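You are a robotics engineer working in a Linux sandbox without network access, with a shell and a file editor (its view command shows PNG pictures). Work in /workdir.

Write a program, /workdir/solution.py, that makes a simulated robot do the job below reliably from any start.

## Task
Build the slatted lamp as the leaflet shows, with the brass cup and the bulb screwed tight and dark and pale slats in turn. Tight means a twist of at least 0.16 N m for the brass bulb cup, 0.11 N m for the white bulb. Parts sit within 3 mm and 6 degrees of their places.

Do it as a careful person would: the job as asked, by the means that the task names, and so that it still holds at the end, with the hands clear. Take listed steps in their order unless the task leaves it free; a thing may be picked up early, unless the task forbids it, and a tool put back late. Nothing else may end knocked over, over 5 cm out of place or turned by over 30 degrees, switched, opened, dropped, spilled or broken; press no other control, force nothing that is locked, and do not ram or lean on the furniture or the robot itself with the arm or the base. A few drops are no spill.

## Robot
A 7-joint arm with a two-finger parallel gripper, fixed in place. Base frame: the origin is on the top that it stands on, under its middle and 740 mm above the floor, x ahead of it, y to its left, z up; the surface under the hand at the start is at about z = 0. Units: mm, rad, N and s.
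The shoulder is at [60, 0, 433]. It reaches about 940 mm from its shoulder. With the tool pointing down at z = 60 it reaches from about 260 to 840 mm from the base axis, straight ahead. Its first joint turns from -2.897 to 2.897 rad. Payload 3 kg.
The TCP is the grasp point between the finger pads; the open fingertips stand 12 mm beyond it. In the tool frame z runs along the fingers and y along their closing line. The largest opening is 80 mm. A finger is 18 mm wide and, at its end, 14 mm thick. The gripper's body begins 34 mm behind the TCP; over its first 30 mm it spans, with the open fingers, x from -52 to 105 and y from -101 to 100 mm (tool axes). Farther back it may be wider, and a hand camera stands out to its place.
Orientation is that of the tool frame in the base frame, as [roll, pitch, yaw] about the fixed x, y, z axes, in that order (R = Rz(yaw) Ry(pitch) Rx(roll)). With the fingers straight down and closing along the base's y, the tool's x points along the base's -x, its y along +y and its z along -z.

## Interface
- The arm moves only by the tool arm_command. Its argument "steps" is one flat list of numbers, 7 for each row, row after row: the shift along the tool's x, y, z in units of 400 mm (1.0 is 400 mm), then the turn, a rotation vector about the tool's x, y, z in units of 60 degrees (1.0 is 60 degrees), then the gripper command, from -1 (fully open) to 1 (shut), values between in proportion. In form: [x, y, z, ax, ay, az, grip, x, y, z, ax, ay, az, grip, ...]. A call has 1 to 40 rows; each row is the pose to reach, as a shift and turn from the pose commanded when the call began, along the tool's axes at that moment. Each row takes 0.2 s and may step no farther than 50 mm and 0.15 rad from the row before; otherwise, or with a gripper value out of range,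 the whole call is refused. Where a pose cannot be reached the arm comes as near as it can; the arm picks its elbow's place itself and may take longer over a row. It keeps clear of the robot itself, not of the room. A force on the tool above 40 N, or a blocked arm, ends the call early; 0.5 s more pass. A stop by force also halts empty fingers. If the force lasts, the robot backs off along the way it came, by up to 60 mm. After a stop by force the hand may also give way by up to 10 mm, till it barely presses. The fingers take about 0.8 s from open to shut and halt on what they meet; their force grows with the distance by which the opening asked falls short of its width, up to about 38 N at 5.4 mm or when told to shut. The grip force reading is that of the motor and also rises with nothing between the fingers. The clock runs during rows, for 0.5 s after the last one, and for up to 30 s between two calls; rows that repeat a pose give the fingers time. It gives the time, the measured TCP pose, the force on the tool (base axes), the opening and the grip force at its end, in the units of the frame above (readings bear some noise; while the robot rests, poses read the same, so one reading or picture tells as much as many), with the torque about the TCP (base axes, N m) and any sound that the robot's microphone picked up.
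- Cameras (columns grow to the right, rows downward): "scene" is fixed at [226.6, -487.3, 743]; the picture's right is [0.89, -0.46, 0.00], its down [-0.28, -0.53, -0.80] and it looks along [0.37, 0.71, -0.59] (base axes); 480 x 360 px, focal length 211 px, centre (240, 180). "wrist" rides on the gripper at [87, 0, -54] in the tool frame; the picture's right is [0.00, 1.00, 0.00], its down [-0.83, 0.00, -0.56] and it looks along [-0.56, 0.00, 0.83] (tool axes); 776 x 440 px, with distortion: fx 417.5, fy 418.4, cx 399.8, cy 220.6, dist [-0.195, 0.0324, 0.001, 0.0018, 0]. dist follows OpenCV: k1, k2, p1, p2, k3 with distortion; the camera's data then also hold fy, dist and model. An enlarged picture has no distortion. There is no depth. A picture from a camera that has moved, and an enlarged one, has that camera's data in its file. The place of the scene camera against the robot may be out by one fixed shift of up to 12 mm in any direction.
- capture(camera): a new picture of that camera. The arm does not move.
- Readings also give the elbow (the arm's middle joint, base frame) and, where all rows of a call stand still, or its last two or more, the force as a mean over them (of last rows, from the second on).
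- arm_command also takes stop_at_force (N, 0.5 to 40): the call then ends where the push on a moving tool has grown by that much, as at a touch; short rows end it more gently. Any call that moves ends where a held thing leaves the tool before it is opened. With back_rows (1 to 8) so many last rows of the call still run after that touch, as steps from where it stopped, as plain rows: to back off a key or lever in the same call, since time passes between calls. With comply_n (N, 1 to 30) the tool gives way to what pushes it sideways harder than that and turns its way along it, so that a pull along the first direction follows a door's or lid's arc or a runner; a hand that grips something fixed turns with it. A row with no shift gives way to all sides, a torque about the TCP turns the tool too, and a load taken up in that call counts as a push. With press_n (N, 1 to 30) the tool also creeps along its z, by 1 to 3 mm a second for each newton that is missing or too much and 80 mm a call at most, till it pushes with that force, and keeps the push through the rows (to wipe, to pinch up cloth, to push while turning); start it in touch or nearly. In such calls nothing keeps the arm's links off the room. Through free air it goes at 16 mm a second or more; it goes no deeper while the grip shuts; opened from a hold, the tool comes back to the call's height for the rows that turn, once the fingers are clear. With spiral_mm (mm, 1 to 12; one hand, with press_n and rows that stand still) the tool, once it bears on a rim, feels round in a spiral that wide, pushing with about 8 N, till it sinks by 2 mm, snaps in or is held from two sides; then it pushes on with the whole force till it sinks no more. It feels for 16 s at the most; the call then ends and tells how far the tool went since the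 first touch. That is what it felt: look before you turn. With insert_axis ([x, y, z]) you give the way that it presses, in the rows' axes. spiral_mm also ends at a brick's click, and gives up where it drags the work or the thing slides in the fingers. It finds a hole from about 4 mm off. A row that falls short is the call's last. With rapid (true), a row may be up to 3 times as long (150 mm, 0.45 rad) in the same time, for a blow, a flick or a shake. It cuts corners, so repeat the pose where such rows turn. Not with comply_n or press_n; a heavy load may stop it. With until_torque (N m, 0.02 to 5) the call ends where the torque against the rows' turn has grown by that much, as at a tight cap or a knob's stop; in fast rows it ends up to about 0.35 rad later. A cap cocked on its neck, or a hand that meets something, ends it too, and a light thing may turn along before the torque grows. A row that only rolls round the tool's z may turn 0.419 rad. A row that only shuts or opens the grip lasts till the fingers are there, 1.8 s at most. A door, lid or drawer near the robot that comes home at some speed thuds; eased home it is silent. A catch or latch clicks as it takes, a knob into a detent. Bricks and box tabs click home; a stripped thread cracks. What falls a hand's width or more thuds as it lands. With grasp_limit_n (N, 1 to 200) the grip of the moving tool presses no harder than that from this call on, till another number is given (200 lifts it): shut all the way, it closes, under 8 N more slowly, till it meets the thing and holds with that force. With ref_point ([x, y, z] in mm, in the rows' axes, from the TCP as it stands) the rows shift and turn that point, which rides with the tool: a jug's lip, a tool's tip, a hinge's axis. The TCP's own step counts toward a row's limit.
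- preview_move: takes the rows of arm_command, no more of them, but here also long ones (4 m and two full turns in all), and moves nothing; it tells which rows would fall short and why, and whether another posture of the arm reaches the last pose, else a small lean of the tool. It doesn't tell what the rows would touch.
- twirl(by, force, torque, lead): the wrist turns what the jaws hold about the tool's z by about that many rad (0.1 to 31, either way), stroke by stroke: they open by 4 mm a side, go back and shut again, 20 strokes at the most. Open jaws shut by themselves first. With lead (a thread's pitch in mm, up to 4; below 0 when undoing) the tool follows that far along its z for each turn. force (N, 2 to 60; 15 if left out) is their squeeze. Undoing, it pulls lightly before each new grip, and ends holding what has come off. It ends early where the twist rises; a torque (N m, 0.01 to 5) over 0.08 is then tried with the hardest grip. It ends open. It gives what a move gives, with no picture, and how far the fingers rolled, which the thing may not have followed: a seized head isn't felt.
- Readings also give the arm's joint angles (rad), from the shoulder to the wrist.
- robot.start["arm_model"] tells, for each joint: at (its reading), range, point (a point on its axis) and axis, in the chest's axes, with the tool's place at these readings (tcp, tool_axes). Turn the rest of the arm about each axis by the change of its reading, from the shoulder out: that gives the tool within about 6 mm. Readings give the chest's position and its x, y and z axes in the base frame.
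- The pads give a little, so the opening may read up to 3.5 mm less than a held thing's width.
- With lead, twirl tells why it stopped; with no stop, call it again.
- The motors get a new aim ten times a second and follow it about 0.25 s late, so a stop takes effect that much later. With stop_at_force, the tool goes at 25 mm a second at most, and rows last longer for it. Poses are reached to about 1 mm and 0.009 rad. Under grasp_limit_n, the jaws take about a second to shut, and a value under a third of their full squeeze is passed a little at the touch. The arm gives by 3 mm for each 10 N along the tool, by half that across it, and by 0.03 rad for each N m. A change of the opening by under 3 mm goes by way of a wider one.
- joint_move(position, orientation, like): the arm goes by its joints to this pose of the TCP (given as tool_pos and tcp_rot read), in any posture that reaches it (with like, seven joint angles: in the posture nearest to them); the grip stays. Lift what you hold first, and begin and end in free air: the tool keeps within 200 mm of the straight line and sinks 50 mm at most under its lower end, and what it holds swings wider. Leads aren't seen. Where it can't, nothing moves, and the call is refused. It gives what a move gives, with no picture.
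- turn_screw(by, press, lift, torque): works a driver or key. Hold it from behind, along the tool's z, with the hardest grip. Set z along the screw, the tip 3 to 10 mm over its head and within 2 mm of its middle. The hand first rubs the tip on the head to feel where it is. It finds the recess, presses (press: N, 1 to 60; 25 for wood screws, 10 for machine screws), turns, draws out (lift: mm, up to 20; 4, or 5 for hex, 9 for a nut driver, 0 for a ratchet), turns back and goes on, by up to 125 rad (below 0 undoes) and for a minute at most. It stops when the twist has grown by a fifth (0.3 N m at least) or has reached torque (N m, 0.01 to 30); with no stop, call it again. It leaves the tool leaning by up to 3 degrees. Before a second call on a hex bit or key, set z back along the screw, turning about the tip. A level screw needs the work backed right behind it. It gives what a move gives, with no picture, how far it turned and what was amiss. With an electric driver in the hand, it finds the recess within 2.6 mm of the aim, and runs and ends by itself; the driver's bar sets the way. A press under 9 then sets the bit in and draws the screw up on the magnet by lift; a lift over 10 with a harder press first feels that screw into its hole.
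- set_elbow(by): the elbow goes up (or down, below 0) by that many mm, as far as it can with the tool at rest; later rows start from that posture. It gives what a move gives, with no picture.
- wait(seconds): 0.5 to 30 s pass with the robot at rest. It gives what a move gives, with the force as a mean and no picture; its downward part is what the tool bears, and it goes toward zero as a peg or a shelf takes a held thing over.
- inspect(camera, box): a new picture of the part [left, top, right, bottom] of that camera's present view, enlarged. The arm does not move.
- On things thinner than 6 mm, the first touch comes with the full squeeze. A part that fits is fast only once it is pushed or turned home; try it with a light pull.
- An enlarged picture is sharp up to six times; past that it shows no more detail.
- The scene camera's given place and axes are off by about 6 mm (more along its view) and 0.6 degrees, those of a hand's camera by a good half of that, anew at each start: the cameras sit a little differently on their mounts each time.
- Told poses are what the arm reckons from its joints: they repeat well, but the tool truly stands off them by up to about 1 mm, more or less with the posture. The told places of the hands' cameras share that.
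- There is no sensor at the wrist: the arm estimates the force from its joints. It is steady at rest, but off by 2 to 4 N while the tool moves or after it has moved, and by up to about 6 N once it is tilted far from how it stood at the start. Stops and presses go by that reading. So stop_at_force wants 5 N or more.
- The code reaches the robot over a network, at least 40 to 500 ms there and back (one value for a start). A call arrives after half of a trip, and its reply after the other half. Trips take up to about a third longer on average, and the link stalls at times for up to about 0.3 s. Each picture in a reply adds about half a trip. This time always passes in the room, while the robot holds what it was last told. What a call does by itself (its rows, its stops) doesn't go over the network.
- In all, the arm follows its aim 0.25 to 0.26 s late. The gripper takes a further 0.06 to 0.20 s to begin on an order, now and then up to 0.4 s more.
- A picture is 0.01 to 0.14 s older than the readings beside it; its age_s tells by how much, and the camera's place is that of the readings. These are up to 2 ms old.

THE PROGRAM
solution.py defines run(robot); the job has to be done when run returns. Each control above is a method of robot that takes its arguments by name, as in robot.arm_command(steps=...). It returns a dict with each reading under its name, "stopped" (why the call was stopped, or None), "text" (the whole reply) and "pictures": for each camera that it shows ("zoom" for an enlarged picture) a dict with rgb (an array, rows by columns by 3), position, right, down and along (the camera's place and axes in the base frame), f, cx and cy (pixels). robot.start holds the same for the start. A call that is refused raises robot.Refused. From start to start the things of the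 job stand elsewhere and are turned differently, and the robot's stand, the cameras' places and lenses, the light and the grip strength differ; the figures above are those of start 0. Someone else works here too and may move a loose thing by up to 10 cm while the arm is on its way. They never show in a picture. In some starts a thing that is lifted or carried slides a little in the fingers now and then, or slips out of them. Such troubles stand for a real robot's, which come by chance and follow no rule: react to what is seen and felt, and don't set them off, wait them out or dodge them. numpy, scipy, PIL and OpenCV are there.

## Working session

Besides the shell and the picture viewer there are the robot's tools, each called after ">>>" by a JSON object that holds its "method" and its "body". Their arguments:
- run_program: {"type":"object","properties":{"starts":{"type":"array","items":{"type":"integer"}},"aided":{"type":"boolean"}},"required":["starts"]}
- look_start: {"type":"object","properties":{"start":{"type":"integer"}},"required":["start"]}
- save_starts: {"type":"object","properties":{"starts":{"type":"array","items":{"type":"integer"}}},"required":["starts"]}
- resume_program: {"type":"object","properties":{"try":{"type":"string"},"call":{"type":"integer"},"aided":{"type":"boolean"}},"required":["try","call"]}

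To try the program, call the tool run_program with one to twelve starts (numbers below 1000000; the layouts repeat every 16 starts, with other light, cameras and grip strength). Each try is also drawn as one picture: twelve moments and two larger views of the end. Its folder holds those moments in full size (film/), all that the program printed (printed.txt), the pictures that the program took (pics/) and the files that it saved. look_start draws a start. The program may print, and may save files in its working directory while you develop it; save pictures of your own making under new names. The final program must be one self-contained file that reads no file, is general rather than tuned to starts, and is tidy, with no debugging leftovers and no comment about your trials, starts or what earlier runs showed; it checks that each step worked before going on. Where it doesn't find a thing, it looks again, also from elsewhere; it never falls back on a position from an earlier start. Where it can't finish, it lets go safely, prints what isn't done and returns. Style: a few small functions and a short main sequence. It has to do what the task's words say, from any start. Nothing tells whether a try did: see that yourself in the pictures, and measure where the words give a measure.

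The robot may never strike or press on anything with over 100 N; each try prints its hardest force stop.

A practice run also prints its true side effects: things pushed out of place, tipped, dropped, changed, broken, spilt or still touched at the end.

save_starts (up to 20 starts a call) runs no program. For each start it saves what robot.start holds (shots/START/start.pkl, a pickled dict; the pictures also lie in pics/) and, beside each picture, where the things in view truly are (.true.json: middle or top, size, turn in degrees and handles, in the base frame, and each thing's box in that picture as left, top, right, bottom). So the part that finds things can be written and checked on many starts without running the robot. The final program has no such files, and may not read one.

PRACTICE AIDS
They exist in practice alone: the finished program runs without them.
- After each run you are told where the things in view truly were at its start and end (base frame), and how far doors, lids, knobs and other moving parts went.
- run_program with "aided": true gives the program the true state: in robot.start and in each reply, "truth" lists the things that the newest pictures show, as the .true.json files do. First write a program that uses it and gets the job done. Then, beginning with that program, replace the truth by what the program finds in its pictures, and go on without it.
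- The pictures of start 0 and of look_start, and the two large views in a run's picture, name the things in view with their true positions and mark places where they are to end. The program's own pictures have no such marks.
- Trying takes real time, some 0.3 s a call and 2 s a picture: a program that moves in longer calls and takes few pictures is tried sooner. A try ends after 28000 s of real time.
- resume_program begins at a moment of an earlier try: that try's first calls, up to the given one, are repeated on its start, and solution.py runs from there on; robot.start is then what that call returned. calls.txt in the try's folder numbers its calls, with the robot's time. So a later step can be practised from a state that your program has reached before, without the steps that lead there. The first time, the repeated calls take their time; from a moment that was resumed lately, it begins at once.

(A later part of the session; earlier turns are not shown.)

```bash
cd /workdir; cat src/b_vision.py src/c_arm.py
```

```text
# ---------------------------------------------------------------- seeing

# Colours against the mat's, as log(red / green), log(green / blue) and log(green): their means and spreads.
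COLOURS = {
    'mat': ((0, 0, 0), (.06, .06, .45)),
    'oak': ((.34, .43, .25), (.06, .12, .35)),
    'walnut': ((.5, .55, -.7), (.14, .3, .45)),
    'maple': ((.19, .18, .4), (.06, .1, .4)),
    'red': ((1, .6, -.7), (.3, .35, .5)),
    'cherry': ((.6, .62, -.25), (.1, .25, .35)),
    'birch': ((.3, .25, .42), (.06, .1, .35)),
    'brass': ((.28, 1.35, -.3), (.1, .45, .45)),
    'wooden': ((.27, .35, 0), (.14, .25, .6)),
    'white': ((.09, -.04, .65), (.05, .05, .4)),
}
STEP = .5   # pixels between the readings across an edge


class View:
    """A picture of the wrist camera, as maps of colour and of edges."""

    def __init__(self, picture, hand, correction):
        self.hand, self.told = hand, shift(*picture['position'])
        self.told[:3, :3] = Rotation.from_matrix(np.transpose([picture[k] for k in ('right', 'down', 'along')])).as_matrix()
        self.camera, self.lens = self.told @ correction, np.array(picture['dist'][:4])
        self.focal, self.middle = np.array([picture['f'], picture['fy']]), np.array([picture['cx'], picture['cy']]) - .5
        rgb = cv2.GaussianBlur(picture['rgb'].astype(np.float32), (0, 0), .8)
        self.colour = np.log(rgb + 8) @ np.float32([[1, 0, 0], [-1, 1, 1], [0, -1, 0]])
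        self.mat = np.median(self.colour[self.colour[..., 0] <= np.percentile(self.colour[..., 0], 30)], 0)
        tones = rgb @ np.float32([[.33, 1, 0], [.33, -1, .8], [.33, 0, -.8]])
        slope = (cv2.Scharr(tones, -1, 1, 0) + 1j * cv2.Scharr(tones, -1, 0, 1)) / 32
        doubled = np.sum(slope ** 2, 2) / (cv2.GaussianBlur(tones[..., 0], (0, 0), 3) + 20) ** 2
        # The strength of the edge at each pixel, along twice its normal's angle.
        self.edges = np.dstack([doubled.real, doubled.imag]) / np.sqrt(np.abs(doubled) + 1e-9)[..., None]
        self.broad = cv2.GaussianBlur(self.edges / (norm(self.edges, axis=2, keepdims=True) + .04), (0, 0), 1.8)
        self.shades = {}

    def shade(self, name):
        """How much each pixel looks like that colour, from 0 to 1."""
        if name not in self.shades:
            own, mat = (np.exp(-np.sum(((self.colour - self.mat - mean) / spread) ** 2, 2) / 2)
                        for mean, spread in np.float32([COLOURS[name], COLOURS['mat']]))
            self.shades[name] = own / (own + mat + .03)
        return self.shades[name]

    @property
    def eye(self):
        return self.camera[:3, 3]

    def pixels(self, points):
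        local = (points - self.eye) @ self.camera[:3, :3]
        x, y = np.moveaxis(np.clip(local[..., :2] / np.maximum(local[..., 2:], 1e-3), -3, 3), -1, 0)
        (k1, k2, p1, p2), r2 = self.lens, x * x + y * y
        scale = 1 + k1 * r2 + k2 * r2 * r2
        bent = [x * scale + 2 * p1 * x * y + p2 * (r2 + 2 * x * x), y * scale + 2 * p2 * x * y + p1 * (r2 + 2 * y * y)]
        return np.stack(bent, -1) * self.focal + self.middle

    def rays(self, pixels):
        flat = cv2.undistortPoints((pixels.reshape(-1, 1, 2) - self.middle) / self.focal, np.eye(3), self.lens)
        return (np.insert(flat[:, 0], 2, 1, 1) @ self.camera[:3, :3].T).reshape(*pixels.shape[:-1], 3)

    def shows(self, pixels):
        return ((pixels > 3) & (pixels < np.array(self.colour.shape[1::-1]) - 4)).all(-1)

    def sees(self, points, others=()):
        seen = self.shows(self.pixels(points))
        for other in [*self.hand, *others]:
            seen[seen] = ~other.hides(points[seen], self.eye, .7)
        return seen

    def read(self, image, pixels):
        x, y = np.moveaxis(np.clip(pixels + .5, 0, np.array(image.shape[1::-1]) - 1).astype(int), -1, 0)
        return image[y, x]

    def across(self, middles, directions):
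        """For bits of edge: their pixels, their unit normals and their lengths in the picture."""
        start, end = self.pixels(middles - directions / 2), self.pixels(middles + directions / 2)
        length = norm(end - start, axis=1) + 1e-6
        return (start + end) / 2, (end - start)[:, ::-1] * [1, -1] / length[:, None], length

    def trace(self, part, others, reach):
        """Follows the visible contours of part and looks for edges up to reach pixels to either side.

        For each bit of contour: how far it moves across itself as the part shifts, turns about its centre
        or looks fatter; its length; and how strong an edge lies at each step across it.
        """
        outline, crease = contours(part.edges, apply(inv(part.pose), self.eye[None])[0])
        bits = part.edges[outline | crease] @ part.pose[:3, :3].T
        middles = bits[:, 0] + part.pose[:3, 3]
        seen = self.sees(middles, others) & ~part.hides(middles, self.eye, -.5)
        if not seen.any():
            return np.zeros((0, 7)), np.zeros(0), np.zeros((0, 2 * int(reach / STEP) + 1))
        bits, middles, outline = bits[seen], middles[seen], outline[outline | crease][seen]
        pixels, normals, lengths = self.across(middles, bits[:, 1])
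        self.last = middles  # DEV
        moved = self.pixels(middles[:, None] + .1 * np.eye(3)) - self.pixels(middles)[:, None]
        shifts = np.einsum('nij,nj->ni', moved, normals) / .1
        fatter = outline * np.sign(np.sum(shifts * (bits[:, 2] + bits[:, 3]), 1))
        steps = np.arange(-int(reach / STEP) - 1, int(reach / STEP) + 2) * STEP
        line = (pixels[:, None] + steps[:, None] * normals[:, None]).astype(np.float32)
        found = cv2.remap(self.edges, line, None, cv2.INTER_CUBIC)
        strength = np.einsum('nsk,nk->ns', found, doubled(normals))
        strength = np.maximum(strength - np.abs(np.einsum('nsk,nk->ns', found, doubled(normals)[:, ::-1] * [1, -1])), 0)
        middle = strength[:, 1:-1]
        peaks = np.where((middle > strength[:, :-2]) & (middle >= strength[:, 2:]), middle / (middle + .025), 0)
        return np.column_stack([shifts, np.cross(middles - part.centre, shifts), fatter]), lengths, peaks


def doubled(normals):
    x, y = normals.T
    return np.column_stack([x * x - y * y, 2 * x * y])


def fit(parts, views, others, spread, frame=None):
    """Moves the parts as one onto the edges in the views.

    spread gives the likely shifts and turns in the frame, which is the first part's own if left out.
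    Returns the share of the contours that lies on an edge, and the covariance of the shift.
    """
    frame = parts[0].pose @ shift(*parts[0].middle) if frame is None else frame
    pivot, spread = frame[:3, 3], np.array([*spread, .5])
    basis = (block_diag(frame[:3, :3], frame[:3, :3], 1) * spread)[:, spread > 0]
    poses, state, dice = [part.pose for part in parts], np.zeros(basis.shape[1]), np.random.default_rng(0)
    for reach, scatter in ((40, (1, .4, .15)), (8, ())):
        traces = []
        for view in views:
            for part in parts:
                moves, lengths, peaks = view.trace(part, [other for other in others if other is not part], reach)
                moves[:, 3:6] += np.cross(part.centre - pivot, moves[:, :3])
                traces.append((moves @ basis, lengths / 30, peaks))
        moves, weights, peaks = (np.concatenate(column) for column in zip(*traces))
        if weights.sum() < 1:
            return 0, None
        steps, traced = (np.arange(peaks.shape[1]) - peaks.shape[1] // 2) * STEP, np.append(state[:-1], 0)
        for size in scatter:
            blur = np.clip(size * np.sqrt(np.mean(moves ** 2)) / 3, 1, 3) / STEP
            ridges = np.pad(gaussian_filter1d(peaks, blur, mode='constant') * blur * 2.5, ((0, 0), (1, 1)))
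            trials = state + np.vstack([state * 0, dice.normal(0, size, (1500, len(state)))])
            index = np.clip(np.rint(((trials - traced) @ moves.T + reach) / STEP) + 1, 0, ridges.shape[1] - 1)
            gains = np.minimum(ridges, 1)[np.arange(len(moves)), index.astype(int)] @ weights
            state = trials[np.argmax(4 * gains - np.sum(trials ** 2, 1) / 2)]
        for blur in (2, 1.5, 1.2, 1, 1, .8, .8, .8):
            pull = peaks ** 2 * np.exp(-((steps - (moves @ (state - traced))[:, None]) / blur) ** 2 / 2)
            trust = 6 * weights * pull.sum(1) / (pull.sum(1) + .15)
            aim = pull @ steps / (pull.sum(1) + 1e-9) + moves @ traced
            normal = moves.T * trust @ moves + np.eye(len(state))
            state = np.linalg.solve(normal, moves.T @ (trust * aim))
        change = basis @ state
        for part, pose in zip(parts, poses):
            part.pose = shift(*pivot + change[:3]) @ turn(*change[3:6]) @ shift(*-pivot) @ pose
    close = np.abs(steps - (moves @ (state - traced))[:, None]) < 1.3
    fit.last = moves, weights, peaks, state  # DEV
    return weights @ np.minimum(2 * (peaks * close).max(1), 1) / weights.sum(), (basis @ inv(normal) @ basis.T)[:3, :3]


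def calibrate(parts, views, others, correction):
    """Refines how the camera sits off its told place, such that all views agree on where the parts stand."""
    offset = np.append(correction[:3, 3], rotvec(correction))
    for spread in (5, 4, 3):
        sightings = []
        for view in views:
            view.camera = view.told @ shift(*offset[:3]) @ turn(*offset[3:])
            for index, part in enumerate(parts):
                pose, centre, axes = part.pose, part.centre, view.camera[:3, :3]
                match, doubt = fit([part], [view], others, [spread, spread, spread, 0, 0, .01])
                if match > .7:
                    effect = np.zeros((3, 6 + 2 * len(parts)))
                    effect[:, :6] = np.hstack([-axes, np.cross(centre - view.eye, axes.T).T])
                    effect[:2, 6 + 2 * index:8 + 2 * index] = np.eye(2)
                    weight = inv(np.linalg.cholesky(doubt + .3 ** 2 * np.eye(3)))
                    sightings.append(weight @ np.column_stack([effect, part.centre - centre]))
                part.pose = pose
        sightings, trust = np.reshape(sightings, (-1, 3, 7 + 2 * len(parts))), np.ones(len(sightings))
        prior = np.diag(1 / np.array([3, 3, 3, .006, .006, .006, *[20] * 2 * len(parts)]))
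        prior = np.column_stack([prior, -prior[:, :6] @ offset])
        for _ in range(8):
            rows = np.vstack([*(sightings * trust[:, None, None]), prior])
            change = np.linalg.lstsq(rows[:, :-1], rows[:, -1])[0]
            trust = 1 / np.sqrt(1 + np.sum((sightings @ [*change, -1]) ** 2, 1) / 2)
        offset += change[:6]
        for part, step in zip(parts, change[6:].reshape(-1, 2)):
            part.pose = shift(*step) @ part.pose
    calibrate.last = offset, len(sightings), np.median(norm(sightings @ [*change, -1], axis=1))  # DEV
    for view in views:
        view.camera = view.told @ shift(*offset[:3]) @ turn(*offset[3:])
    return shift(*offset[:3]) @ turn(*offset[3:])


# ---------------------------------------------------------------- searching

def evidence(part, poses, views):
    """How well the views bear out each pose: by edges along its contours with its colour just inside."""
    lengths = norm(part.edges[:, 1], axis=1)
    bits = part.edges[np.random.default_rng(0).choice(len(lengths), 500 if part.round else 90, p=lengths / lengths.sum())]
    total, count = np.zeros(len(poses)), np.zeros(len(poses))
    centres = apply(poses, part.middle[None])[:, 0]
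    for view in views:
        shown = np.flatnonzero(view.shows(view.pixels(apply(poses, bits[:8, 0]))).any(1))
        which, bit = np.nonzero(np.logical_or(*contours(bits, apply(inv(poses[shown]), view.eye[None])[:, 0])))
        which = shown[which]
        middles, directions = (bits[bit, :2] @ poses[which, :3, :3].transpose(0, 2, 1)).transpose(1, 0, 2)
        middles = middles + poses[which, :3, 3]
        pixels, normals, _ = view.across(middles, directions)
        edge = np.maximum(np.sum(view.read(view.broad, pixels) * doubled(normals), 1), 0)
        colour = view.read(view.shade(part.colour), view.pixels(.8 * middles + .2 * centres[which]))
        inside, size = view.shows(pixels), np.bincount(which, minlength=len(poses)) + 1e-6
        total += np.bincount(which, inside * (edge + .05) * (colour + .1), len(poses)) / size
        count += np.bincount(which, inside, len(poses)) / size
    return total / (count + 1)


def blobs(part, views, height):
    """The places at that height where the views show a patch of the part's colour and size, best first."""
    x, y = np.meshgrid(*[np.arange(-950, 950, 5.)] * 2)
    places, size = np.dstack([x, y, np.full(x.shape, height)]), np.abs(part.points[:, 1]).max() / 5
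    own, mat, count = np.zeros((3, *x.shape))
    for view in views:
        pixels = view.pixels(places)
        shown = view.shows(pixels)
        own += shown * view.read(view.shade(part.colour), pixels)
        mat += shown * view.read(view.shade('mat'), pixels)
        count += shown
    own, mat = own / (count + .3), gaussian_filter(mat / (count + .3), size + 12)
    contrast = (gaussian_filter(own, size / 2) - gaussian_filter(own, size * 1.5)) * mat
    peaks = (contrast == maximum_filter(contrast, int(size) + 3)) & (contrast > .005)
    return places[peaks][np.argsort(-contrast[peaks])]


def long_edges(part, views):
    """The ends of straight edges in space that border on the part's colour in all views, best first."""
    rays, ends = [], []
    for view in views:
        tones = (np.clip(60 * view.colour[..., 2] - 100, 0, 255), 255 * view.shade(part.colour))
        found = [cv2.createLineSegmentDetector().detect(tone.astype(np.uint8))[0] for tone in tones]
        lines = np.vstack([lines.reshape(-1, 2, 2) for lines in found if lines is not None])
        rays.append(view.rays(lines[norm(lines[:, 0] - lines[:, 1], axis=1) > 22].astype(float)))
    for (one, near), (other, far) in permutations(zip(views, rays), 2):
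        planes = np.cross(far[:, 0], far[:, 1])
        depths = planes @ (other.eye - one.eye) / (near @ planes.T + 1e-9)
        ends.append((one.eye + depths.transpose(0, 2, 1)[..., None] * near[:, None]).reshape(-1, 2, 3))
    ends = np.concatenate(ends)
    lengths = norm(ends[:, 0] - ends[:, 1], axis=1)
    ends = ends[(lengths > 30) & (lengths < 125) & ((ends[..., 2] > -4) & (ends[..., 2] < 280)).all(1)]
    points = np.linspace(ends[:, 0], ends[:, 1], 12, axis=1).reshape(-1, 3)
    directions = np.repeat(ends[:, 1] - ends[:, 0], 12, 0) / 20
    scores = 0
    for view in views:
        pixels, normals, _ = view.across(points, directions)
        edge = np.maximum(np.sum(view.read(view.broad, pixels) * doubled(normals), 1), 0)
        colour = np.maximum(*(view.read(view.shade(part.colour), pixels + side * normals) for side in (-3, 3)))
        scores = scores + (view.shows(pixels) * edge * colour).reshape(-1, 12).mean(1)
    return ends[np.argsort(-scores)]


def guesses(part, views, solids):
    """Poses in which a part may have come to lie, going by its colour or by its long edges in the views."""
    if part.round:
        yaw, pitch = grid(np.arange(15) * np.pi / 7.5, np.arange(9) * np.pi / 8)
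        spots = np.vstack([blobs(part, views, height)[:6] for height in (12, 25, 38, 52)])
        poses = shift(*spots.T)[:, None] @ turn(z=yaw) @ turn(y=pitch) @ shift(*-part.middle)
        return poses.reshape(-1, 4, 4)
    ends, frames = long_edges(part, views), []
    ends = ends[distance(ends.mean(1), solids) > 0]
    while len(ends) and len(frames) < 25:
        middle, (x, y, z) = ends[0].mean(0), ends[0, 1] - ends[0, 0]
        frames.append(shift(*middle) @ turn(z=np.arctan2(y, x)) @ turn(y=np.arctan2(np.hypot(x, y), z)))
        ends = ends[norm(apply(inv(frames[-1]), ends)[..., :2], axis=2).max(1) > 3]
    flip, roll, side, slide = grid([0, np.pi], np.arange(12) * np.pi / 6, [-4, 4], range(28, 90, 10))
    return (np.reshape(frames, (-1, 1, 4, 4)) @ turn(x=flip) @ turn(z=roll) @ shift(15, side, -slide)).reshape(-1, 4, 4)


def search(part, seeds, views, others, spread, allowed):
    """The allowed pose near one of the seeds that fits the views best, as (score, pose)."""
    dice, middle, found = np.random.default_rng(0), shift(*part.middle), [(0, None)]
    for size in (1, .5, 0):
        seeds = seeds[allowed(part, seeds)]
        if not len(seeds):
            return found[0]
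        scores = [evidence(part, some, views) for some in np.array_split(seeds, len(seeds) // 2000 + 1)]
        seeds = seeds[np.argsort(-np.concatenate(scores))]
        if size:
            moves = (dice.normal(0, size, (20, 6)) * spread).T
            near = seeds[:50, None] @ middle @ shift(*moves[:3]) @ turn(*moves[3:]) @ inv(middle)
            seeds = np.concatenate([seeds[:50], *near])
    trial = copy(part)
    for _ in range(3):
        if len(seeds):
            trial.pose = seeds[0]
            fit([trial], views, others, spread)
            match = fit([trial], views, others, np.multiply(spread, .5))[0]
            if allowed(part, trial.pose[None])[0]:
                found.append((match ** 3 * evidence(part, trial.pose[None], views)[0], trial.pose))
            seeds = seeds[norm(apply(seeds - seeds[0], np.outer([0, 2], part.middle)), axis=2).max(1) > 8]
    return max(found, key=lambda entry: entry[0])


# ---------------------------------------------------------------- moving

class Mishap(Exception):
    """A step did not work out. The stray part, if one is given, is no longer where it was thought to be."""

    def __init__(self, text, stray=None):
        super().__init__(text)
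        self.stray = stray


def climb(tool, height):
    """Waypoints straight up from tool to that height, leaning where the arm is folded or stretched too far."""
    azimuth, reach, z, side, inward, roll = to_polar(tool)
    if height < z + 25:
        return [tool]
    if reach < 335:
        inward = max(inward, min((335 - reach) / 250, .7))
    if reach > 765:
        inward = min(inward, (765 - reach) / 210)
    return [from_polar(azimuth, reach, level, side, inward, roll) for level in (z + 25, height)]


class Arm:
    """Moves the hand among known solids."""

    def __init__(self, robot):
        self.robot, self.reply, self.chain = robot, robot.start, Chain(robot.start)
        self.opening = robot.start['width']   # as asked for; zero while gripping
        self.held, self.hold = None, None     # the part in the hand, and its pose in the tool frame

    @property
    def tool(self):
        pose = shift(*self.reply['tool_pos'])
        pose[:3, :3] = Rotation.from_euler('xyz', self.reply['tcp_rot']).as_matrix()
        return pose

    def rows(self, poses):
        moves = inv(self.tool) @ poses
        grip = np.full(len(moves), np.clip(1 - self.opening / 40, -1, 1))
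        return np.column_stack([moves[:, :3, 3] / 400, rotvec(moves) / (np.pi / 3), grip]).ravel().tolist()

    def command(self, poses, **options):
        self.reply = self.robot.arm_command(steps=self.rows(poses), **options)
        if self.held:
            self.held.pose = self.tool @ self.hold
            if self.reply['width'] < self.held_width - 4.5:
                part, self.held = self.held, None
                raise Mishap(f'the {part.name} has left the fingers', part)

    def move(self, *waypoints, **options):
        """Goes through the waypoints; tells whether it got to the last one without a stop."""
        poses = route([self.tool, *waypoints])
        for start in range(0, len(poses), 20):
            self.command(poses[start:start + 20], **options)
            if self.reply['stopped'] or 'out of reach' in self.reply['text']:
                return False
        return True

    def grip(self, opening):
        self.opening = opening
        self.command(self.tool[None])
        return self.reply['width']

    def reaches(self, waypoints):
        steps = self.rows(route([self.tool, *waypoints], step=130)[:40])
        return 'short' not in self.robot.preview_move(steps=steps)['text']

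    def costs(self, tools, opening, solids, spared=(), load=None):
        """How awkward each tool pose is; infinite where it is out of reach or touches something.

        The fingers and the load's points (in the tool frame) may touch the spared solids and the table.
        """
        angles, joints, reached = self.chain.solve(tools)
        forearm = joints[:, 4, None] + np.linspace(0, .6, 4)[:, None] * (joints[:, 3] - joints[:, 4])[:, None]
        body, tips = apply(tools, HAND[:, :3]), fingers(opening)
        gaps = [distance(forearm, solids) - 72, body[..., 2] - HAND[:, 3],
                distance(body, [*solids, *spared]) - HAND[:, 3], distance(apply(tools, tips[:, :3]), solids) - tips[:, 3]]
        if load is not None:
            gaps += [distance(apply(tools, load), solids), apply(tools, load)[..., 2]]
        gap = np.hstack(gaps).min(1)
        strain = 30 * np.maximum(angles[:, 3] - 2.9, 0) + 8 * np.maximum(.8 - angles[:, 3], 0)
        strain += np.maximum(np.abs(angles[:, 6] + .6) - 1.5, 0) + np.abs(angles[:, 4])
        return np.where(reached & (gap > 2), strain + (np.maximum(25 - gap, 0) / 8) ** 2, np.inf)

    def way(self, goal, solids, lowest=0):
        """Waypoints up, across at no less than the lowest height, and down to goal; None if all are blocked."""
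        start, ways = self.tool, []
        for rise in (0, 50, 110, 180, 280):
            height = max(start[2, 3], goal[2, 3], lowest) + rise
            up, down = climb(start, height), climb(goal, height)[::-1]
            middle = (to_polar(up[-1]) + to_polar(down[0])) / 2
            ways.append([*up, *down, goal])
            ways.append([*up, from_polar(middle[0], 420, height, roll=middle[5]), *down, goal])
        routes = [route([start, *way], step=25) for way in ways]
        load = apply(self.hold, self.held.skin) if self.held else None
        costs = self.costs(np.concatenate(routes), self.reply['width'], solids, load=load) + .3
        totals = [part.sum() for part in np.split(costs, np.cumsum([len(poses) for poses in routes])[:-1])]
        return ways[np.argmin(totals)] if np.isfinite(min(totals)) else None

    def travel(self, goal, solids, lowest=0, then=()):
        """Goes to goal through free air, if there is a way and the poses after it are in reach too."""
        self.raise_elbow()
        way = self.way(goal, solids, lowest)
        if way is None or not self.reaches([*way, *then]):
            return False
        if not self.move(*way):
            raise Mishap('the arm was stopped on its way')
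        return True

    def raise_elbow(self):
        angles, joints, reached = self.chain.solve(self.tool[None])
        sag = joints[0, 3, 2] - self.reply['elbow'][2]
        if reached[0] and angles[0, 3] < 2.95 and sag > 15:
            self.reply = self.robot.set_elbow(by=float(sag))

    def repose(self, goal):
        """Goes to goal by the joints, ending with the elbow up; tells whether there was a way."""
        try:
            self.reply = self.robot.joint_move(
                position=goal[:3, 3].tolist(), like=self.chain.solve(goal[None])[0][0].tolist(),
                orientation=Rotation.from_matrix(goal[:3, :3]).as_euler('xyz').tolist())
        except self.robot.Refused:
            return False
        return True

    def get_ready(self):
        """Goes high over the bench. A forearm caught behind the post comes back between post and shoulder."""
        azimuth, reach, z, _, _, roll = to_polar(self.tool)
        ready = from_polar(np.clip(azimuth, -1, 1), 360, 450)
        self.move(from_polar(azimuth, reach, max(z, 330), roll=roll))
        if not self.repose(ready) and azimuth > 1.5:
            self.move(from_polar(azimuth, 500, 400, roll=roll), from_polar(3.1, 500, 450, roll=roll))
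            self.reply = self.robot.set_elbow(by=200)
            self.move(from_polar(3.1, 130, 680), from_polar(1, 130, 680))
            self.repose(ready)
```

```bash
cd /workdir; cat src/d_bench.py
```

```text
# ---------------------------------------------------------------- keeping track of things

SLIDE = (4, 4, 0, 0, 0, .03)            # how far off a thing that stands on the bench may be from a guess
TUMBLE = (3, 3, 4, .08, .08, .12)       # and one that has fallen
SETTLED = (2.5, 2.5, .3, .006, .006, .02)
FOUND = .06                             # the least score of a true find


class Bench:
    """The workplace as last seen, and the ways to look at it."""

    def __init__(self, robot):
        self.robot, self.arm, self.correction = robot, Arm(robot), shift()
        self.parts = [Part(name) for name in ORDER]
        self.foot, *_, self.hub, self.cup, self.bulb = self.parts[:8]
        self.slats, self.finger = self.parts[8:], Part('black finger')
        self.rack, self.block, self.leaflet = Part('wooden rack'), Part('maple block'), Part('white leaflet')
        self.foot.mounted, self.foot.seat = True, shift()

    def things(self, *but):
        things = [*self.parts, self.rack, self.block, self.leaflet]
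        return [thing for thing in things if thing.pose is not None and thing not in but]

    def lamp(self):
        return [part for part in self.parts if part.mounted]

    def solids(self, *but):
        solids = ROBOT_SOLIDS + [solid for thing in self.things(self.arm.held, *but) for solid in thing.solids()]
        if self.rack.pose is not None:
            solids.append((self.rack.pose, (-1500, MAT[1, 1] + 10, 0), (1500, 1000, 800), 0))   # the wall
        if self.leaflet.pose is not None:
            solids.append((self.leaflet.pose, (-225, 0, 0), (225, 170, 305), 0))                # its stand
        return solids

    def on_mat(self, points, margin):
        local = apply(inv(self.rack.pose), points)[..., :2]
        return ((local > MAT[0] + margin) & (local < MAT[1] - margin)).all(-1)

    def allowed(self, part, poses):
        """Which poses put part on the bench and not inside another thing."""
        axis = apply(poses, np.outer([.3, .5, .7], UP) * min(part.height, 2 * part.middle[2]))
        others = self.things(*self.lamp()) if part is self.foot else self.things(part)
        free = (distance(axis, [solid for other in others for solid in other.solids()]) > 1.5).all(1)
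        free &= apply(poses, part.skin[::3])[..., 2].min(1) > -7
        return free & (self.rack.pose is None or self.on_mat(axis, 5).all(1))

    # ---- taking pictures

    def view(self):
        hand = [copy(self.finger), copy(self.finger)]
        for finger, side in zip(hand, (0, np.pi)):
            finger.pose = self.arm.tool @ turn(z=side) @ shift(0, self.arm.reply['width'] / 2 + 9.5) @ turn(x=.13)
        return View(self.robot.capture(camera='wrist')['pictures']['wrist'], hand, self.correction)

    def overview(self, azimuth):
        """Views of the bench from high up, to both sides of that azimuth."""
        stations = [(.75, 0), (.45, -1.5), (0, 0), (-.45, 1.5), (-.75, 0)]
        return [self.view() for swing, roll in stations if self.arm.travel(
            from_polar(np.clip(azimuth + swing, -1.9, 1.9), 360, 450, roll=roll), self.solids(), 420)]

    def look_round(self, spot, height=15):
        """Views of a spot from nearby, from four directions as different as the room allows."""
        arm, views = self.arm, []
        yaw, lean = grid(np.arange(12) * np.pi / 6, [-.25, 0, .15, .3, .6])
        tools = shift(*spot[:2], height) @ turn(z=yaw) @ turn(y=lean) @ DOWN @ shift(126, 0, -261)
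        costs, sights = arm.costs(tools, 40, self.solids()), tools[:, :3, :3] @ [-.56, 0, .83]
        while len(views) < 4 and np.isfinite(costs).any():
            rolls = np.abs([to_polar(tool)[5] - to_polar(arm.tool)[5] for tool in tools])
            best = np.argmin(costs + .5 * rolls)
            if arm.travel(tools[best], self.solids(), tools[best, 2, 3]):
                views.append(self.view())
                costs += 12 * np.maximum(0, .7 - norm(sights - sights[best], axis=1))
            costs[best] = np.inf
        return views

    # ---- finding things

    def locate(self, part, seeds, views, spread):
        """Searches the views for part near the seeds; returns the score of the best find."""
        others = self.things(*self.lamp()) if part is self.foot else self.things(part)
        score, pose = search(part, seeds.reshape(-1, 4, 4), views, others, spread, self.allowed)
        print('   locate', part.name, round(score, 3), pose is not None and (pose[:3, 3], np.degrees(np.arccos(pose[2, 2]))))  # DEV
        part.pose = pose if score > FOUND else None
        return score

    def locate_standing(self, part, views):
        spots = blobs(part, views, part.middle[2])[:12]
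        x, y, yaw = grid([-6, 0, 6], [-6, 0, 6], np.arange(6 if part is self.hub else 1) * np.pi / 24)
        self.locate(part, shift(*spots.T[:2])[:, None] @ shift(x, y) @ turn(z=yaw), views, SLIDE)

    def locate_fallen(self, part, views):
        """Searches for part in any attitude, and tries the best find end for end too."""
        seeds = guesses(part, views, self.solids(self.rack)) if len(views) > 1 else np.zeros((0, 4, 4))
        score, pose = self.locate(part, seeds, views, TUMBLE), part.pose
        if pose is None:
            return
        if self.locate(part, pose @ shift(z=part.height + np.arange(-8, 9, 4)) @ turn(x=np.pi), views, TUMBLE) < score:
            part.pose = pose
        if part.kind in ('ball', 'disc', 'spool') and part.pose[2, 2] < 0:
            part.pose = part.pose @ shift(z=part.height) @ turn(x=np.pi)
        centre, axis = part.centre, part.pose[:3, 2]
        if part.round and axis[2] > .99:
            part.pose = shift(*centre) @ turn(*np.cross(axis, UP)) @ shift(*-centre) @ part.pose
        elif part.round:
            part.pose = part.pose @ turn(z=np.arctan2(part.pose[2, 1], part.pose[2, 0]))
        lowest = apply(part.pose, part.points)[:, 2].min()
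        part.pose = shift(z=-lowest * (lowest < 3)) @ part.pose

    def locate_rack(self, views):
        """Finds the rack with its slats, and the block, which is fixed to the bench like the rack."""
        spots = blobs(self.rack, views, 35)
        spots = spots[distance(spots, self.solids()) > 30][:5]
        x, y, yaw = grid(np.arange(-96, 97, 12), np.arange(-30, 31, 10), np.arange(30) * np.pi / 30)
        self.locate(self.rack, shift(*spots.T[:2])[:, None] @ turn(z=yaw) @ shift(x, y), views, (6, 6, 0, 0, 0, .05))
        if self.rack.pose is None:
            return
        pose = self.rack.pose @ turn(z=np.pi * (inv(self.rack.pose)[1, 3] > 0))
        self.rack.pose, self.block.pose = pose, pose @ shift(-420, 45)
        for slat, slot in zip(self.slats, pose @ RACK_SLOTS):
            slat.pose = slot
        darkness = []
        for slat in self.slats:
            points = apply(slat.pose, np.outer(range(50, 111, 10), UP))
            pixels = [(view, view.pixels(points[view.sees(points, self.things(slat))])) for view in views]
            darkness.append(np.mean(np.concatenate(
                [view.read(view.shade('walnut') - view.shade('maple'), some) for view, some in pixels] + [[0]])))
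        for slat, slot in zip(self.slats, np.argsort(darkness)[::-1]):
            slat.pose = pose @ RACK_SLOTS[slot]
        print('   darkness', np.round(darkness, 2))  # DEV

    def survey(self):
        """Finds everything on the bench, and learns how the camera sits on the hand."""
        self.arm.get_ready()
        azimuth, views, rounds = np.clip(to_polar(self.arm.tool)[0], -.9, .9), [], self.parts[:8]
        for swing in (0, .6, -.6):
            views += self.overview(azimuth + swing)
            rough = [Part(part.name, shift(*spot[:2])) for part in rounds for spot in blobs(part, views, part.middle[2])[:1]]
            self.correction = calibrate(rough, views, [], self.correction)
            for part in (self.foot, self.hub, self.rack, *rounds):
                if part.pose is None:
                    self.locate_rack(views) if part is self.rack else self.locate_standing(part, views)
            if self.rack.pose is not None and self.leaflet.pose is None:
                x, y, yaw = grid(np.arange(-760, 200, 16), np.arange(0, 220, 8), np.arange(-5, 6) / 25)
                seeds = self.rack.pose @ shift(x, y, 2) @ turn(z=yaw) @ turn(x=-np.pi / 6)
                self.locate(self.leaflet, seeds, views, (9, 3, 3, .003, .015, .02))
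            missing = [thing for thing in (self.rack, *rounds, self.leaflet) if thing.pose is None]
            if not missing:
                break
        if missing and missing[0] is not self.leaflet:
            raise Mishap(f'the {missing[0].name} is nowhere to be seen')
        near = self.look_round(self.foot.centre)
        self.correction = calibrate(rounds, views + near, self.things(), self.correction)
        fit([self.rack, self.block, *self.slats], views + near, self.things(), (2, 2, 0, 0, 0, .01))
        self.take_stock(near)

    def find(self, part):
        """Looks for part round its last place, then all over the bench; a far find is confirmed from nearby."""
        spot, locate = part.centre, self.locate_standing if part is self.foot else self.locate_fallen
        for swing in (0, .5, -.5, .25):
            part.pose = None
            views = self.look_round(spot, 75 if part is self.foot else 15)
            locate(part, views)
            if part.pose is not None and norm((part.centre - spot)[:2]) < 110:
                self.set_lamp()
                return views
            if part.pose is None:
                locate(part, self.overview(np.arctan2(spot[1], spot[0] - 60) + swing))
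            spot = spot if part.pose is None else part.centre
        if part.pose is None:
            raise Mishap(f'the {part.name} is nowhere to be seen')
        return []

    def take_stock(self, views):
        """Checks the foot and the loose parts that the views show well, and finds those that have moved."""
        strays = []
        for part in self.parts:
            if (part is self.foot or not part.mounted) and part is not self.arm.held:
                showing = [view for view in views if view.sees(apply(part.pose, part.skin), self.things(part)).mean() > .4]
                if len(showing) > 1 and fit([copy(part)], showing, self.things(part), SETTLED)[0] < .55:
                    strays.append(part)
        for part in strays:
            print(f'the {part.name} is not where it was')
            self.find(part)

    def set_lamp(self):
        for part in self.lamp():
            part.pose = self.foot.pose @ part.seat

    # ---- looking again at what is known

    def look_at(self, part):
        """Refines the pose of a part that is about to be taken, and makes sure that it is at rest."""
        for _ in range(3):
            before, centre = part.pose, part.centre
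            match = fit([part], [self.view()], self.things(), SETTLED, shift(*centre))[0]
            print('   look', part.name, round(match, 2), part.centre - centre)  # DEV
            if match < .6:
                break
            if norm(part.centre - centre) < 2:
                return self.set_lamp()
        part.pose = before
        raise Mishap(f'the {part.name} is not where it was', part)

    def look_in_hand(self, view):
        """Refines how the held part sits in the fingers; it may have slid or swung."""
        arm, part = self.arm, self.arm.held
        for spread in ((.5, .1, 2, 0, .008, 0), (3, .1, 7, 0, .1, 0)):
            trial = copy(part)
            match = fit([trial], [view], self.things(part), spread, levelled(arm.tool))[0]
            print('   hand', part.name, round(match, 2), (trial.centre - part.centre) @ levelled(arm.tool)[:3, :3], np.degrees(rotvec(trial.pose @ inv(part.pose))))  # DEV
            if match > .6:
                part.pose, arm.hold = trial.pose, inv(arm.tool) @ trial.pose
                return

    def look_at_lamp(self, view, *group):
        """Refines the lamp's pose, then that of a group of its parts, which have play; tells how far it moved."""
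        before, hub = self.foot.pose, self.hub
        if hub.mounted and not any(slat.mounted for slat in self.slats):
            trials = [copy(hub) for _ in range(5)]
            for trial, swing in zip(trials, (0, 1, -1, 2, -2)):
                trial.pose = hub.pose @ turn(z=swing * np.pi / 20)
            best = max(trials, key=lambda trial: fit([trial], [view], self.things(hub), (3, 3, 0, 0, 0, .05))[0])
            hub.pose = hub.pose @ turn(z=rotvec(inv(hub.pose) @ best.pose)[2])
        match = fit(self.lamp(), [view], self.things(), (3, 3, 0, 0, 0, .02))[0]
        moved = norm((self.foot.pose - before)[:2, 3])
        print('   lamp', round(match, 2), (self.foot.pose - before)[:2, 3])  # DEV
        if match < .5 or moved > 9:
            self.foot.pose = before
            self.set_lamp()
            raise Mishap('the lamp is not where it was', self.foot)
        centre = group[0].centre  # DEV
        match = fit(group, [view], self.things(), (.7, .7, 0, 0, 0, .02))[0]  # DEV:fit(group, [view], self.things(), (.7, .7, 0, 0, 0, .02))
        print('   base', round(match, 2), group[0].centre - centre)  # DEV
        for part in self.lamp():
            part.seat = inv(self.foot.pose) @ part.pose
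        return moved

    def height_on_lamp(self, part):
        """Looks at a part that was put on the lamp, and tells how far it stands above its seat."""
        view = self.view()
        part.mounted = False
        self.look_at_lamp(view, self.foot)
        part.pose = self.foot.pose @ part.seat
        match = fit([part], [view], self.things(), (.7, .7, 3, 0, 0, .02))[0]
        print('   seat', part.name, round(match, 2), (inv(part.seat) @ inv(self.foot.pose) @ part.pose)[:3, 3])  # DEV
        if match < .55:
            raise Mishap(f'the {part.name} is not on the lamp', part)
        height = part.pose[2, 3] - SEATS[part.kind]
        part.pose = shift(z=-height) @ part.pose
        part.mounted, part.seat = True, inv(self.foot.pose) @ part.pose
        return height
```

```bash
cd /workdir; cat src/e_job.py; cat dev/dbg.py dev/build.sh
```

```text
# ---------------------------------------------------------------- the job

LEANS = np.radians(np.arange(-64, 65, 8))
ROUND = turn(z=np.arange(24) * np.pi / 12)
HOVER = 45


def lean_costs(tools):
    """The cost of leaning each tool as it does; infinite if it leans too far, or sideways."""
    return np.where((tilt(tools) < 1.15) & (np.abs(tools[..., 2, 1]) < .1), 3 * tilt(tools), np.inf)


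def grasps(part):
    """Tool poses that hold part, the poses to come from, the widths held and the costs."""
    sides = ROUND if part.round else ROUND[::6]
    slopes = np.abs((part.pose @ sides)[:, 2, 1])
    side, lean, hold = grid(np.flatnonzero(slopes < max(.1 if part.round else .3, slopes.min() + .01)), LEANS, part.holds)
    across = (side % 2 == 1) & (not part.round)
    frames = levelled(part.pose @ shift(z=hold) @ sides[side])
    outline = part.edges[:, 0]
    floors = {h: apply(part.pose, outline[np.abs(outline[:, 2] - h) < 12.5])[:, 2].min() + 2 for h in part.holds}
    rise = np.maximum([floors[h] for h in hold] + 12 * np.cos(lean) + 9 * np.abs(np.sin(lean)) - frames[:, 2, 3], 0)
    tools = frames @ shift(z=rise) @ turn(y=lean) @ DOWN
    hovers = shift(z=HOVER) @ tools if part.kind in ('slat', 'foot') else tools @ shift(z=-HOVER)
    costs = 8 * np.abs(lean) + 3 * across + np.abs(hold - part.holds[0]) / 5
    return tools, hovers, np.where(across, 30, part.width), costs


class Job(Bench):
    """The steps of the work."""

    # ---- where a part can be held, and where it can go

    def reach_costs(self, tools, hovers, openings, touched, absent=()):
        """The cost of each short move from a hover to a tool pose, where the fingers may touch those parts."""
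        spared = [solid for part in touched for solid in part.solids()]
        costs = np.zeros(len(tools))
        for opening in set(openings):
            some = openings == opening
            both = self.arm.costs(np.concatenate([tools[some], hovers[some]]), opening, self.solids(*touched, *absent), spared)
            costs[some] = both.reshape(2, -1).mean(0)
        return costs

    def place_costs(self, part, goals, rise, holds, widths):
        """For each hold (row) and goal (column), the cost of putting part there."""
        tools = goals @ inv(holds)[:, None]
        costs = lean_costs(tools)
        some = np.isfinite(costs)
        core = [other for other in self.lamp() if other.round and part is not self.foot]
        costs[some] += self.reach_costs(tools[some], shift(z=rise) @ tools[some], (widths + 8)[some.nonzero()[0]],
                                        core, self.lamp() if part is self.foot else [part])
        return costs

    def options(self, part, goals, rise):
        """The grasps (cost, tool, hover, width) with which part can be put at one of the goals, best first."""
        tools, hovers, widths, costs = grasps(part)
        holds = inv(tools) @ part.pose
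        costs = costs + lean_costs(goals @ inv(holds)[:, None]).min(1, initial=np.inf)
        some = np.isfinite(costs)
        costs[some] += self.reach_costs(tools[some], hovers[some], widths[some] + 10, [part])
        best = np.argsort(costs)[:min(16, np.isfinite(costs).sum())]
        costs = costs[best] + self.place_costs(part, goals, rise, holds[best], widths[best]).min(1, initial=np.inf)
        return [(cost, tools[i], hovers[i], widths[i]) for cost, i in sorted(zip(costs, best)) if np.isfinite(cost)]

    def base(self, part):
        """What part goes onto."""
        return {'slat': self.hub, 'bulb': self.cup}.get(part.kind, self.foot)

    def seats(self, part):
        """The poses at which part is let go on the lamp, and how far above them it comes in."""
        base = self.base(part)
        if part.kind == 'slat':
            return self.vacant(base.pose @ HUB_SLOTS[int(part.colour == 'maple')::2]), 20
        height = max(SEATS[part.kind] + THREADS.get(part.kind, [0])[0], 160 - part.holds[0])
        return shift(*base.pose[:2, 3], height) @ ROUND, self.lamp_top() + 12 - height

    def lamp_top(self):
        return max(part.pose[2, 3] + part.height for part in self.lamp())

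    def vacant(self, slots):
        """Both ways round for each slot that has no slat in it or lying over it."""
        solids = [solid for slat in self.slats if slat is not self.arm.held for solid in slat.solids()]
        slots = slots[distance(apply(slots, shift(*grid([-12, 0, 12], 0, [18, 40, 100]))[:, :3, 3]), solids).min(1) > 3]
        return np.concatenate([slots, slots @ turn(z=np.pi)])

    def clearings(self, part):
        """Free places on the mat, as poses; the roomy ones near to part come first."""
        spots = (self.rack.pose @ shift(*grid(np.arange(*MAT[:, 0], 20), np.arange(*MAT[:, 1], 20))))[:, :3, 3]
        solids = self.solids(*self.lamp()) if part is self.foot else self.solids(part)
        room = np.minimum(distance(spots + 10 * UP, solids), distance(spots + 80 * UP, ROBOT_SOLIDS) - 80)
        costs = np.maximum(170 - room, 0) + norm(spots - part.centre, axis=1) / 4
        fine = (room > 90) & self.on_mat(spots, 100) & (np.abs(norm(spots - [60, 0, 0], axis=1) - 520) < 160)
        return shift(*spots[fine][np.argsort(costs[fine])].T)

    def resting_places(self, part):
        """Sets of poses to put part down at: upright ones that lead to the lamp, then lying ones."""
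        clearings = self.clearings(part)[:40:8, None]
        places = clearings @ ROUND if part.round else self.vacant(self.rack.pose @ RACK_SLOTS).reshape(2, -1, 4, 4).swapaxes(0, 1)
        pose, costs = part.pose, np.full(len(places), np.inf)
        for index, place in enumerate(places):
            part.pose = place[0]
            costs[index] = min((option[0] for option in self.options(part, *self.seats(part))), default=np.inf)
        part.pose = pose
        yield places[costs < costs.min(initial=np.inf) + 5].reshape(-1, 4, 4)
        lying = turn(y=np.pi / 2) @ ROUND[::6] @ shift(*-part.middle)
        lying = shift(z=-apply(lying, part.points)[..., 2].min(1)) @ lying
        yield ((clearings[:2] @ ROUND[::2])[:, :, None] @ lying).reshape(-1, 4, 4)

    def lamp_fits(self, site):
        """Whether the hand has room all round a lamp at site, and can get at every slat beside it."""
        around = np.concatenate([site @ shift(z=z) @ ROUND[::3] @ DOWN for z in (210, 260, 400)])
        fine = np.isfinite(self.arm.costs(around, 50, self.solids(*self.lamp()))).reshape(3, -1)
        if fine.sum(1).min() < 7 or not 335 < norm(site[:2, 3] - [60, 0]) < 720:
            return False
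        solids = [(site, (0, 0, 0), (0, 0, 280), 62), *self.solids(*self.parts)]
        for slat in self.slats:
            tools, hovers, _, costs = grasps(slat)
            costs = self.arm.costs(np.concatenate([tools[costs < 6], hovers[costs < 6]]), 40, solids)
            if not np.isfinite(costs.reshape(2, -1).sum(0)).any():
                return False
        return True

    # ---- picking and placing

    def pick(self, part, goals, rise):
        """Takes part with a grasp that suits one of the goals; False if there is none."""
        arm = self.arm
        for _, tool, hover, width in self.options(part, goals, rise):
            arm.grip(width + 10)
            if arm.travel(hover, self.solids(), lowest=hover[2, 3] + 40, then=[tool, hover, *climb(hover, 240)]):
                break
        else:
            return False
        hold = inv(tool) @ part.pose
        self.look_at(part)
        tool, hover = part.pose @ inv(hold), part.pose @ inv(hold) @ inv(tool) @ hover
        arm.move(hover)
        if not arm.move(tool, stop_at_force=10):
            arm.move(hover)
            raise Mishap(f'the fingers met something on the way to the {part.name}', part)
        if not -4 < arm.grip(0) - width < 2:
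            print('   width', arm.reply['width'], width)  # DEV
            arm.grip(width + 10)
            arm.move(hover)
            raise Mishap(f'the fingers did not close on the {part.name}', part)
        error = inv(arm.tool) @ tool
        arm.hold = shift(error[0, 3], 0, error[2, 3]) @ turn(y=rotvec(error)[1]) @ hold
        arm.held, arm.held_width = part, arm.reply['width']
        arm.move(shift(z=8) @ arm.tool, hover)
        self.look_in_hand(self.view())
        return True

    def bring(self, goals, rise, lowest=0):
        """Carries the held part to a pose that far above the handiest goal; returns that goal's index."""
        arm = self.arm
        costs = self.place_costs(arm.held, goals, rise, arm.hold[None], np.array([arm.held_width]))[0]
        tools = goals @ inv(arm.hold)
        for index in np.flatnonzero(np.isfinite(costs)):
            costs[index] += .4 * abs(to_polar(tools[index])[5] - to_polar(arm.tool)[5])
        solids = self.solids(*self.lamp()) if arm.held is self.foot else self.solids()
        for index in np.argsort(costs)[:min(6, np.isfinite(costs).sum())]:
            above = shift(z=rise) @ tools[index]
            if arm.travel(above, solids, lowest + tools[index, 2, 3] - goals[index, 2, 3], [tools[index]]):
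                return index
        raise Mishap(f'there is no way to bring the {arm.held.name} to its place')

    def align(self, goal):
        """Moves the held part to goal, and trims the error that the first move leaves."""
        arm = self.arm
        for _ in range(3):
            arm.move(goal @ inv(arm.hold))
            if norm((arm.held.pose - goal)[:2, 3]) < .5:
                break

    def lower(self, goal):
        """Lowers the held part to goal, feeling for the hole if it lands on the rim."""
        arm = self.arm
        for attempt in range(3):
            arm.move(shift(z=goal[2, 3] - 1 - arm.held.pose[2, 3]) @ arm.tool, stop_at_force=10)
            print('   lower', attempt, round(arm.held.pose[2, 3] - goal[2, 3], 1), arm.reply['wrist_force'])  # DEV
            if arm.held.pose[2, 3] > goal[2, 3] + 2:
                self.look_in_hand(self.view())
            if arm.held.pose[2, 3] < goal[2, 3] + 2:
                return
            if attempt == 1:
                arm.command(arm.tool[None], press_n=12, spiral_mm=4, insert_axis=(-arm.tool[2, :3]).tolist())
        arm.move(shift(z=25) @ arm.tool)
        raise Mishap(f'the {arm.held.name} does not go in')

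    def release(self):
        self.arm.held = None
        self.arm.grip(self.arm.held_width + 9)

    def put_down(self, places):
        arm, part = self.arm, self.arm.held
        place = places[self.bring(places, 25)]
        self.look_in_hand(self.view())
        self.align(shift(z=18) @ place)
        self.lower(place)
        self.release()
        arm.move(shift(z=HOVER) @ arm.tool)
        part.pose = place
        self.set_lamp()

    # ---- the steps

    def make_room(self):
        """Moves the foot to a free place nearby if the lamp can't be built where it stands."""
        if not self.lamp_fits(self.foot.pose):
            site = next(filter(self.lamp_fits, self.clearings(self.foot)[:200:3]), None)
            if site is not None and self.pick(self.foot, site @ ROUND, 25):
                self.put_down(site @ ROUND)

    def fetch(self, parts):
        """Takes the handiest of the parts so that it can go on the lamp, or else moves one to a better place."""
        best = [min((option[0] for option in self.options(part, *self.seats(part))), default=np.inf) for part in parts]
        if any(self.pick(parts[i], *self.seats(parts[i])) for i in np.argsort(best) if np.isfinite(best[i])):
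            return
        for ways in zip(*map(self.resting_places, parts)):
            for part, places in zip(parts, ways):
                if self.pick(part, places, 25):
                    return self.put_down(places)
        raise Mishap(f'the {parts[0].name} is out of reach', parts[0])

    def insert(self):
        """Puts the held part on the lamp and lets go."""
        arm, part, top = self.arm, self.arm.held, self.lamp_top() + 12
        goals, rise = self.seats(part)
        index = self.bring(goals, max(rise, top - goals[0, 2, 3]), top)
        for look in range(5):
            view = self.view()
            moved = self.look_at_lamp(view, self.base(part), *(slat for slat in self.slats if slat.mounted))
            self.look_in_hand(view)
            goal = self.seats(part)[0][index]
            self.align(shift(z=rise - 4) @ goal)
            if look and moved < 1:
                break
        try:
            self.lower(goal)
        except Mishap:
            if arm.held:   # what slips out right over its seat may well fall home, and is looked at there
                raise
        self.release()
        part.pose = shift(z=SEATS[part.kind] - goal[2, 3]) @ goal
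        part.mounted, part.seat = True, inv(self.foot.pose) @ part.pose
        arm.move(shift(z=HOVER) @ arm.tool)

    def screw(self, part, length, pitch, torque):
        """Turns part home with the tool upright on its axis."""
        arm, height = self.arm, min(max(self.height_on_lamp(part), 0), length)
        grip = from_polar(*to_polar(part.pose @ DOWN)[:2], SEATS[part.kind] + height + part.holds[0], roll=.6)
        arm.grip(part.width + 10)
        arm.move(shift(z=HOVER) @ grip)
        if not arm.move(grip, stop_at_force=10):
            raise Mishap(f'the fingers met something on the way to the {part.name}')
        for _ in range(3):
            arm.reply = self.robot.twirl(by=25, force=20, torque=torque, lead=pitch)
            arm.opening = arm.reply['width']
            print('   twirl', arm.reply['stopped'], arm.reply.get('fingers rolled'), arm.reply.get('heard'), arm.reply['tool_pos'])  # DEV
            if 'twist' in (arm.reply['stopped'] or ''):
                arm.move(shift(z=HOVER) @ arm.tool)
                return
        raise Mishap(f'the {part.name} does not come tight')

    def secure(self, part):
        """Screws part tight if it has a thread, and makes sure that it sits in its place."""
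        if part.kind in THREADS:
            self.screw(part, *THREADS[part.kind])
        if self.height_on_lamp(part) > 3:
            raise Mishap(f'the {part.name} stands too high')
        part.done = True

    def step(self):
        """Does the next thing that the lamp needs."""
        todo = [part for part in self.parts if not part.done]
        fresh = [part for part in todo if part.mounted]
        if self.arm.held is self.foot:
            self.put_down(self.clearings(self.foot)[0] @ ROUND)
        elif self.arm.held:
            self.insert()
        elif fresh:
            self.secure(fresh[0])
        else:
            if not self.hub.mounted:
                self.make_room()
            self.fetch([part for part in todo if part.name == todo[0].name])

    def recover(self, mishap):
        """Lifts the hand clear and finds what has gone astray."""
        arm = self.arm
        print(f'{mishap}; trying again')
        arm.move(*climb(arm.tool, max(arm.tool[2, 3], min(arm.tool[2, 3] + 60, 330))))
        if mishap.stray:
            self.take_stock(self.find(mishap.stray))

    def build(self):
        """Works through the leaflet's steps; gives up after a dozen moves in a row that complete no step."""
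        self.foot.done, idle, mishap = True, 0, None
        while not all(part.done for part in self.parts) and idle < 12:
            count = sum(part.done for part in self.parts)
            try:
                if mishap:
                    self.recover(mishap)
                    mishap = None
                self.step()
            except Mishap as trouble:
                mishap = trouble if mishap is None or mishap.stray is None else mishap
            idle = 0 if sum(part.done for part in self.parts) > count else idle + 1

    def leave(self):
        """Sets down what is still in the hand, and takes the hand away."""
        arm = self.arm
        if arm.held:
            try:
                self.put_down(self.clearings(arm.held)[0] @ ROUND)
            except (Mishap, IndexError):
                arm.held = None
                arm.move(shift(z=-arm.tool[2, 3]) @ arm.tool, stop_at_force=6)
                self.release()
        arm.move(*climb(arm.tool, 380))


def run(robot):
    job = Job(robot)
    try:
        job.survey()
        job.build()
    except (Mishap, robot.Refused) as trouble:
        print(trouble)
    job.leave()
    missing = [part.name for part in job.parts[1:] if not part.done]
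    print('Not in place: ' + ', '.join(missing) if missing else 'The lamp is built.')


# ======== development log
import pickle, traceback
np.set_printoptions(precision=1, suppress=True, linewidth=200)
LOG, JOB = [], []
_print = print
def print(*a):
    t = str(a[0]); clock = JOB[0].arm.reply['clock'] if JOB else 0
    _print(f'{clock:6.1f} #{len(LOG)}', *a, file=open('all.txt', 'a'))
    if not t.startswith('   '): _print(f'{clock:.0f}', *a)
_init = Bench.__init__
def init(self, robot):
    _init(self, robot); JOB.append(self); cap = robot.capture
    class Proxy:
        def __getattr__(s, k): return getattr(robot, k)
        def capture(s, **k):
            r = cap(**k); arm = self.arm
            LOG.append(dict(clock=arm.reply['clock'], tool=arm.tool, held=arm.held and self.parts.index(arm.held), hold=arm.hold, width=arm.reply['width'], truth=r.get('truth'), corr=self.correction,
                            by=[f.name for f in traceback.extract_stack()[-6:-2]], things=[(p.name, p.mounted, p.pose) for p in [*self.parts, self.rack, self.block, self.leaflet]]))
            if len(LOG) % 10 == 0: pickle.dump(LOG, open('log.pkl', 'wb'))
            return r
    self.robot = Proxy()
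Bench.__init__ = init
_command = Arm.command
def command(self, poses, **o):
    try: _command(self, poses, **o)
    finally:
        r = self.reply
        if r['stopped'] or r.get('heard') or 'out of reach' in r['text']:
            print(('   ' if o or not r['stopped'] else '') + 'stop', str(r['stopped'])[:70], r.get('heard'), 'out of reach' in r['text'], r['tool_pos'], 'tilt', round(np.degrees(tilt(self.tool))), r['wrist_force'], r['joint angles'] if not o else '')
Arm.command = command
_pick = Job.pick
def pick(self, part, goals, rise):
    ok = _pick(self, part, goals, rise)
    print('   pick', part.name, ok, 'reach', round(to_polar(self.arm.tool)[1]), 'tilt', round(np.degrees(tilt(self.arm.tool))), 'w', self.arm.reply['width']); return ok
Job.pick = pick
_survey = Bench.survey
def survey(self):
    _survey(self); print('   calib', calibrate.last[0][:3], np.degrees(calibrate.last[0][3:]) * 100, calibrate.last[1:])
Bench.survey = survey
_run = run
def run(robot):
    try: _run(robot)
    except Exception: print(traceback.format_exc()[-700:])
    pickle.dump(LOG, open('log.pkl', 'wb'))
cd /workdir; F="src/a_model.py src/b_vision.py src/c_arm.py src/d_bench.py src/e_job.py"
if [ "$1" = final ]; then cat $F | sed -E 's/^( *).*# DEV:(.*)$/\1\2/; /# DEV$/d' > solution.py; else cat $F dev/dbg.py "$@" > solution.py; fi
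python3 -m py_compile solution.py && wc -l solution.py; rm -rf __pycache__
```

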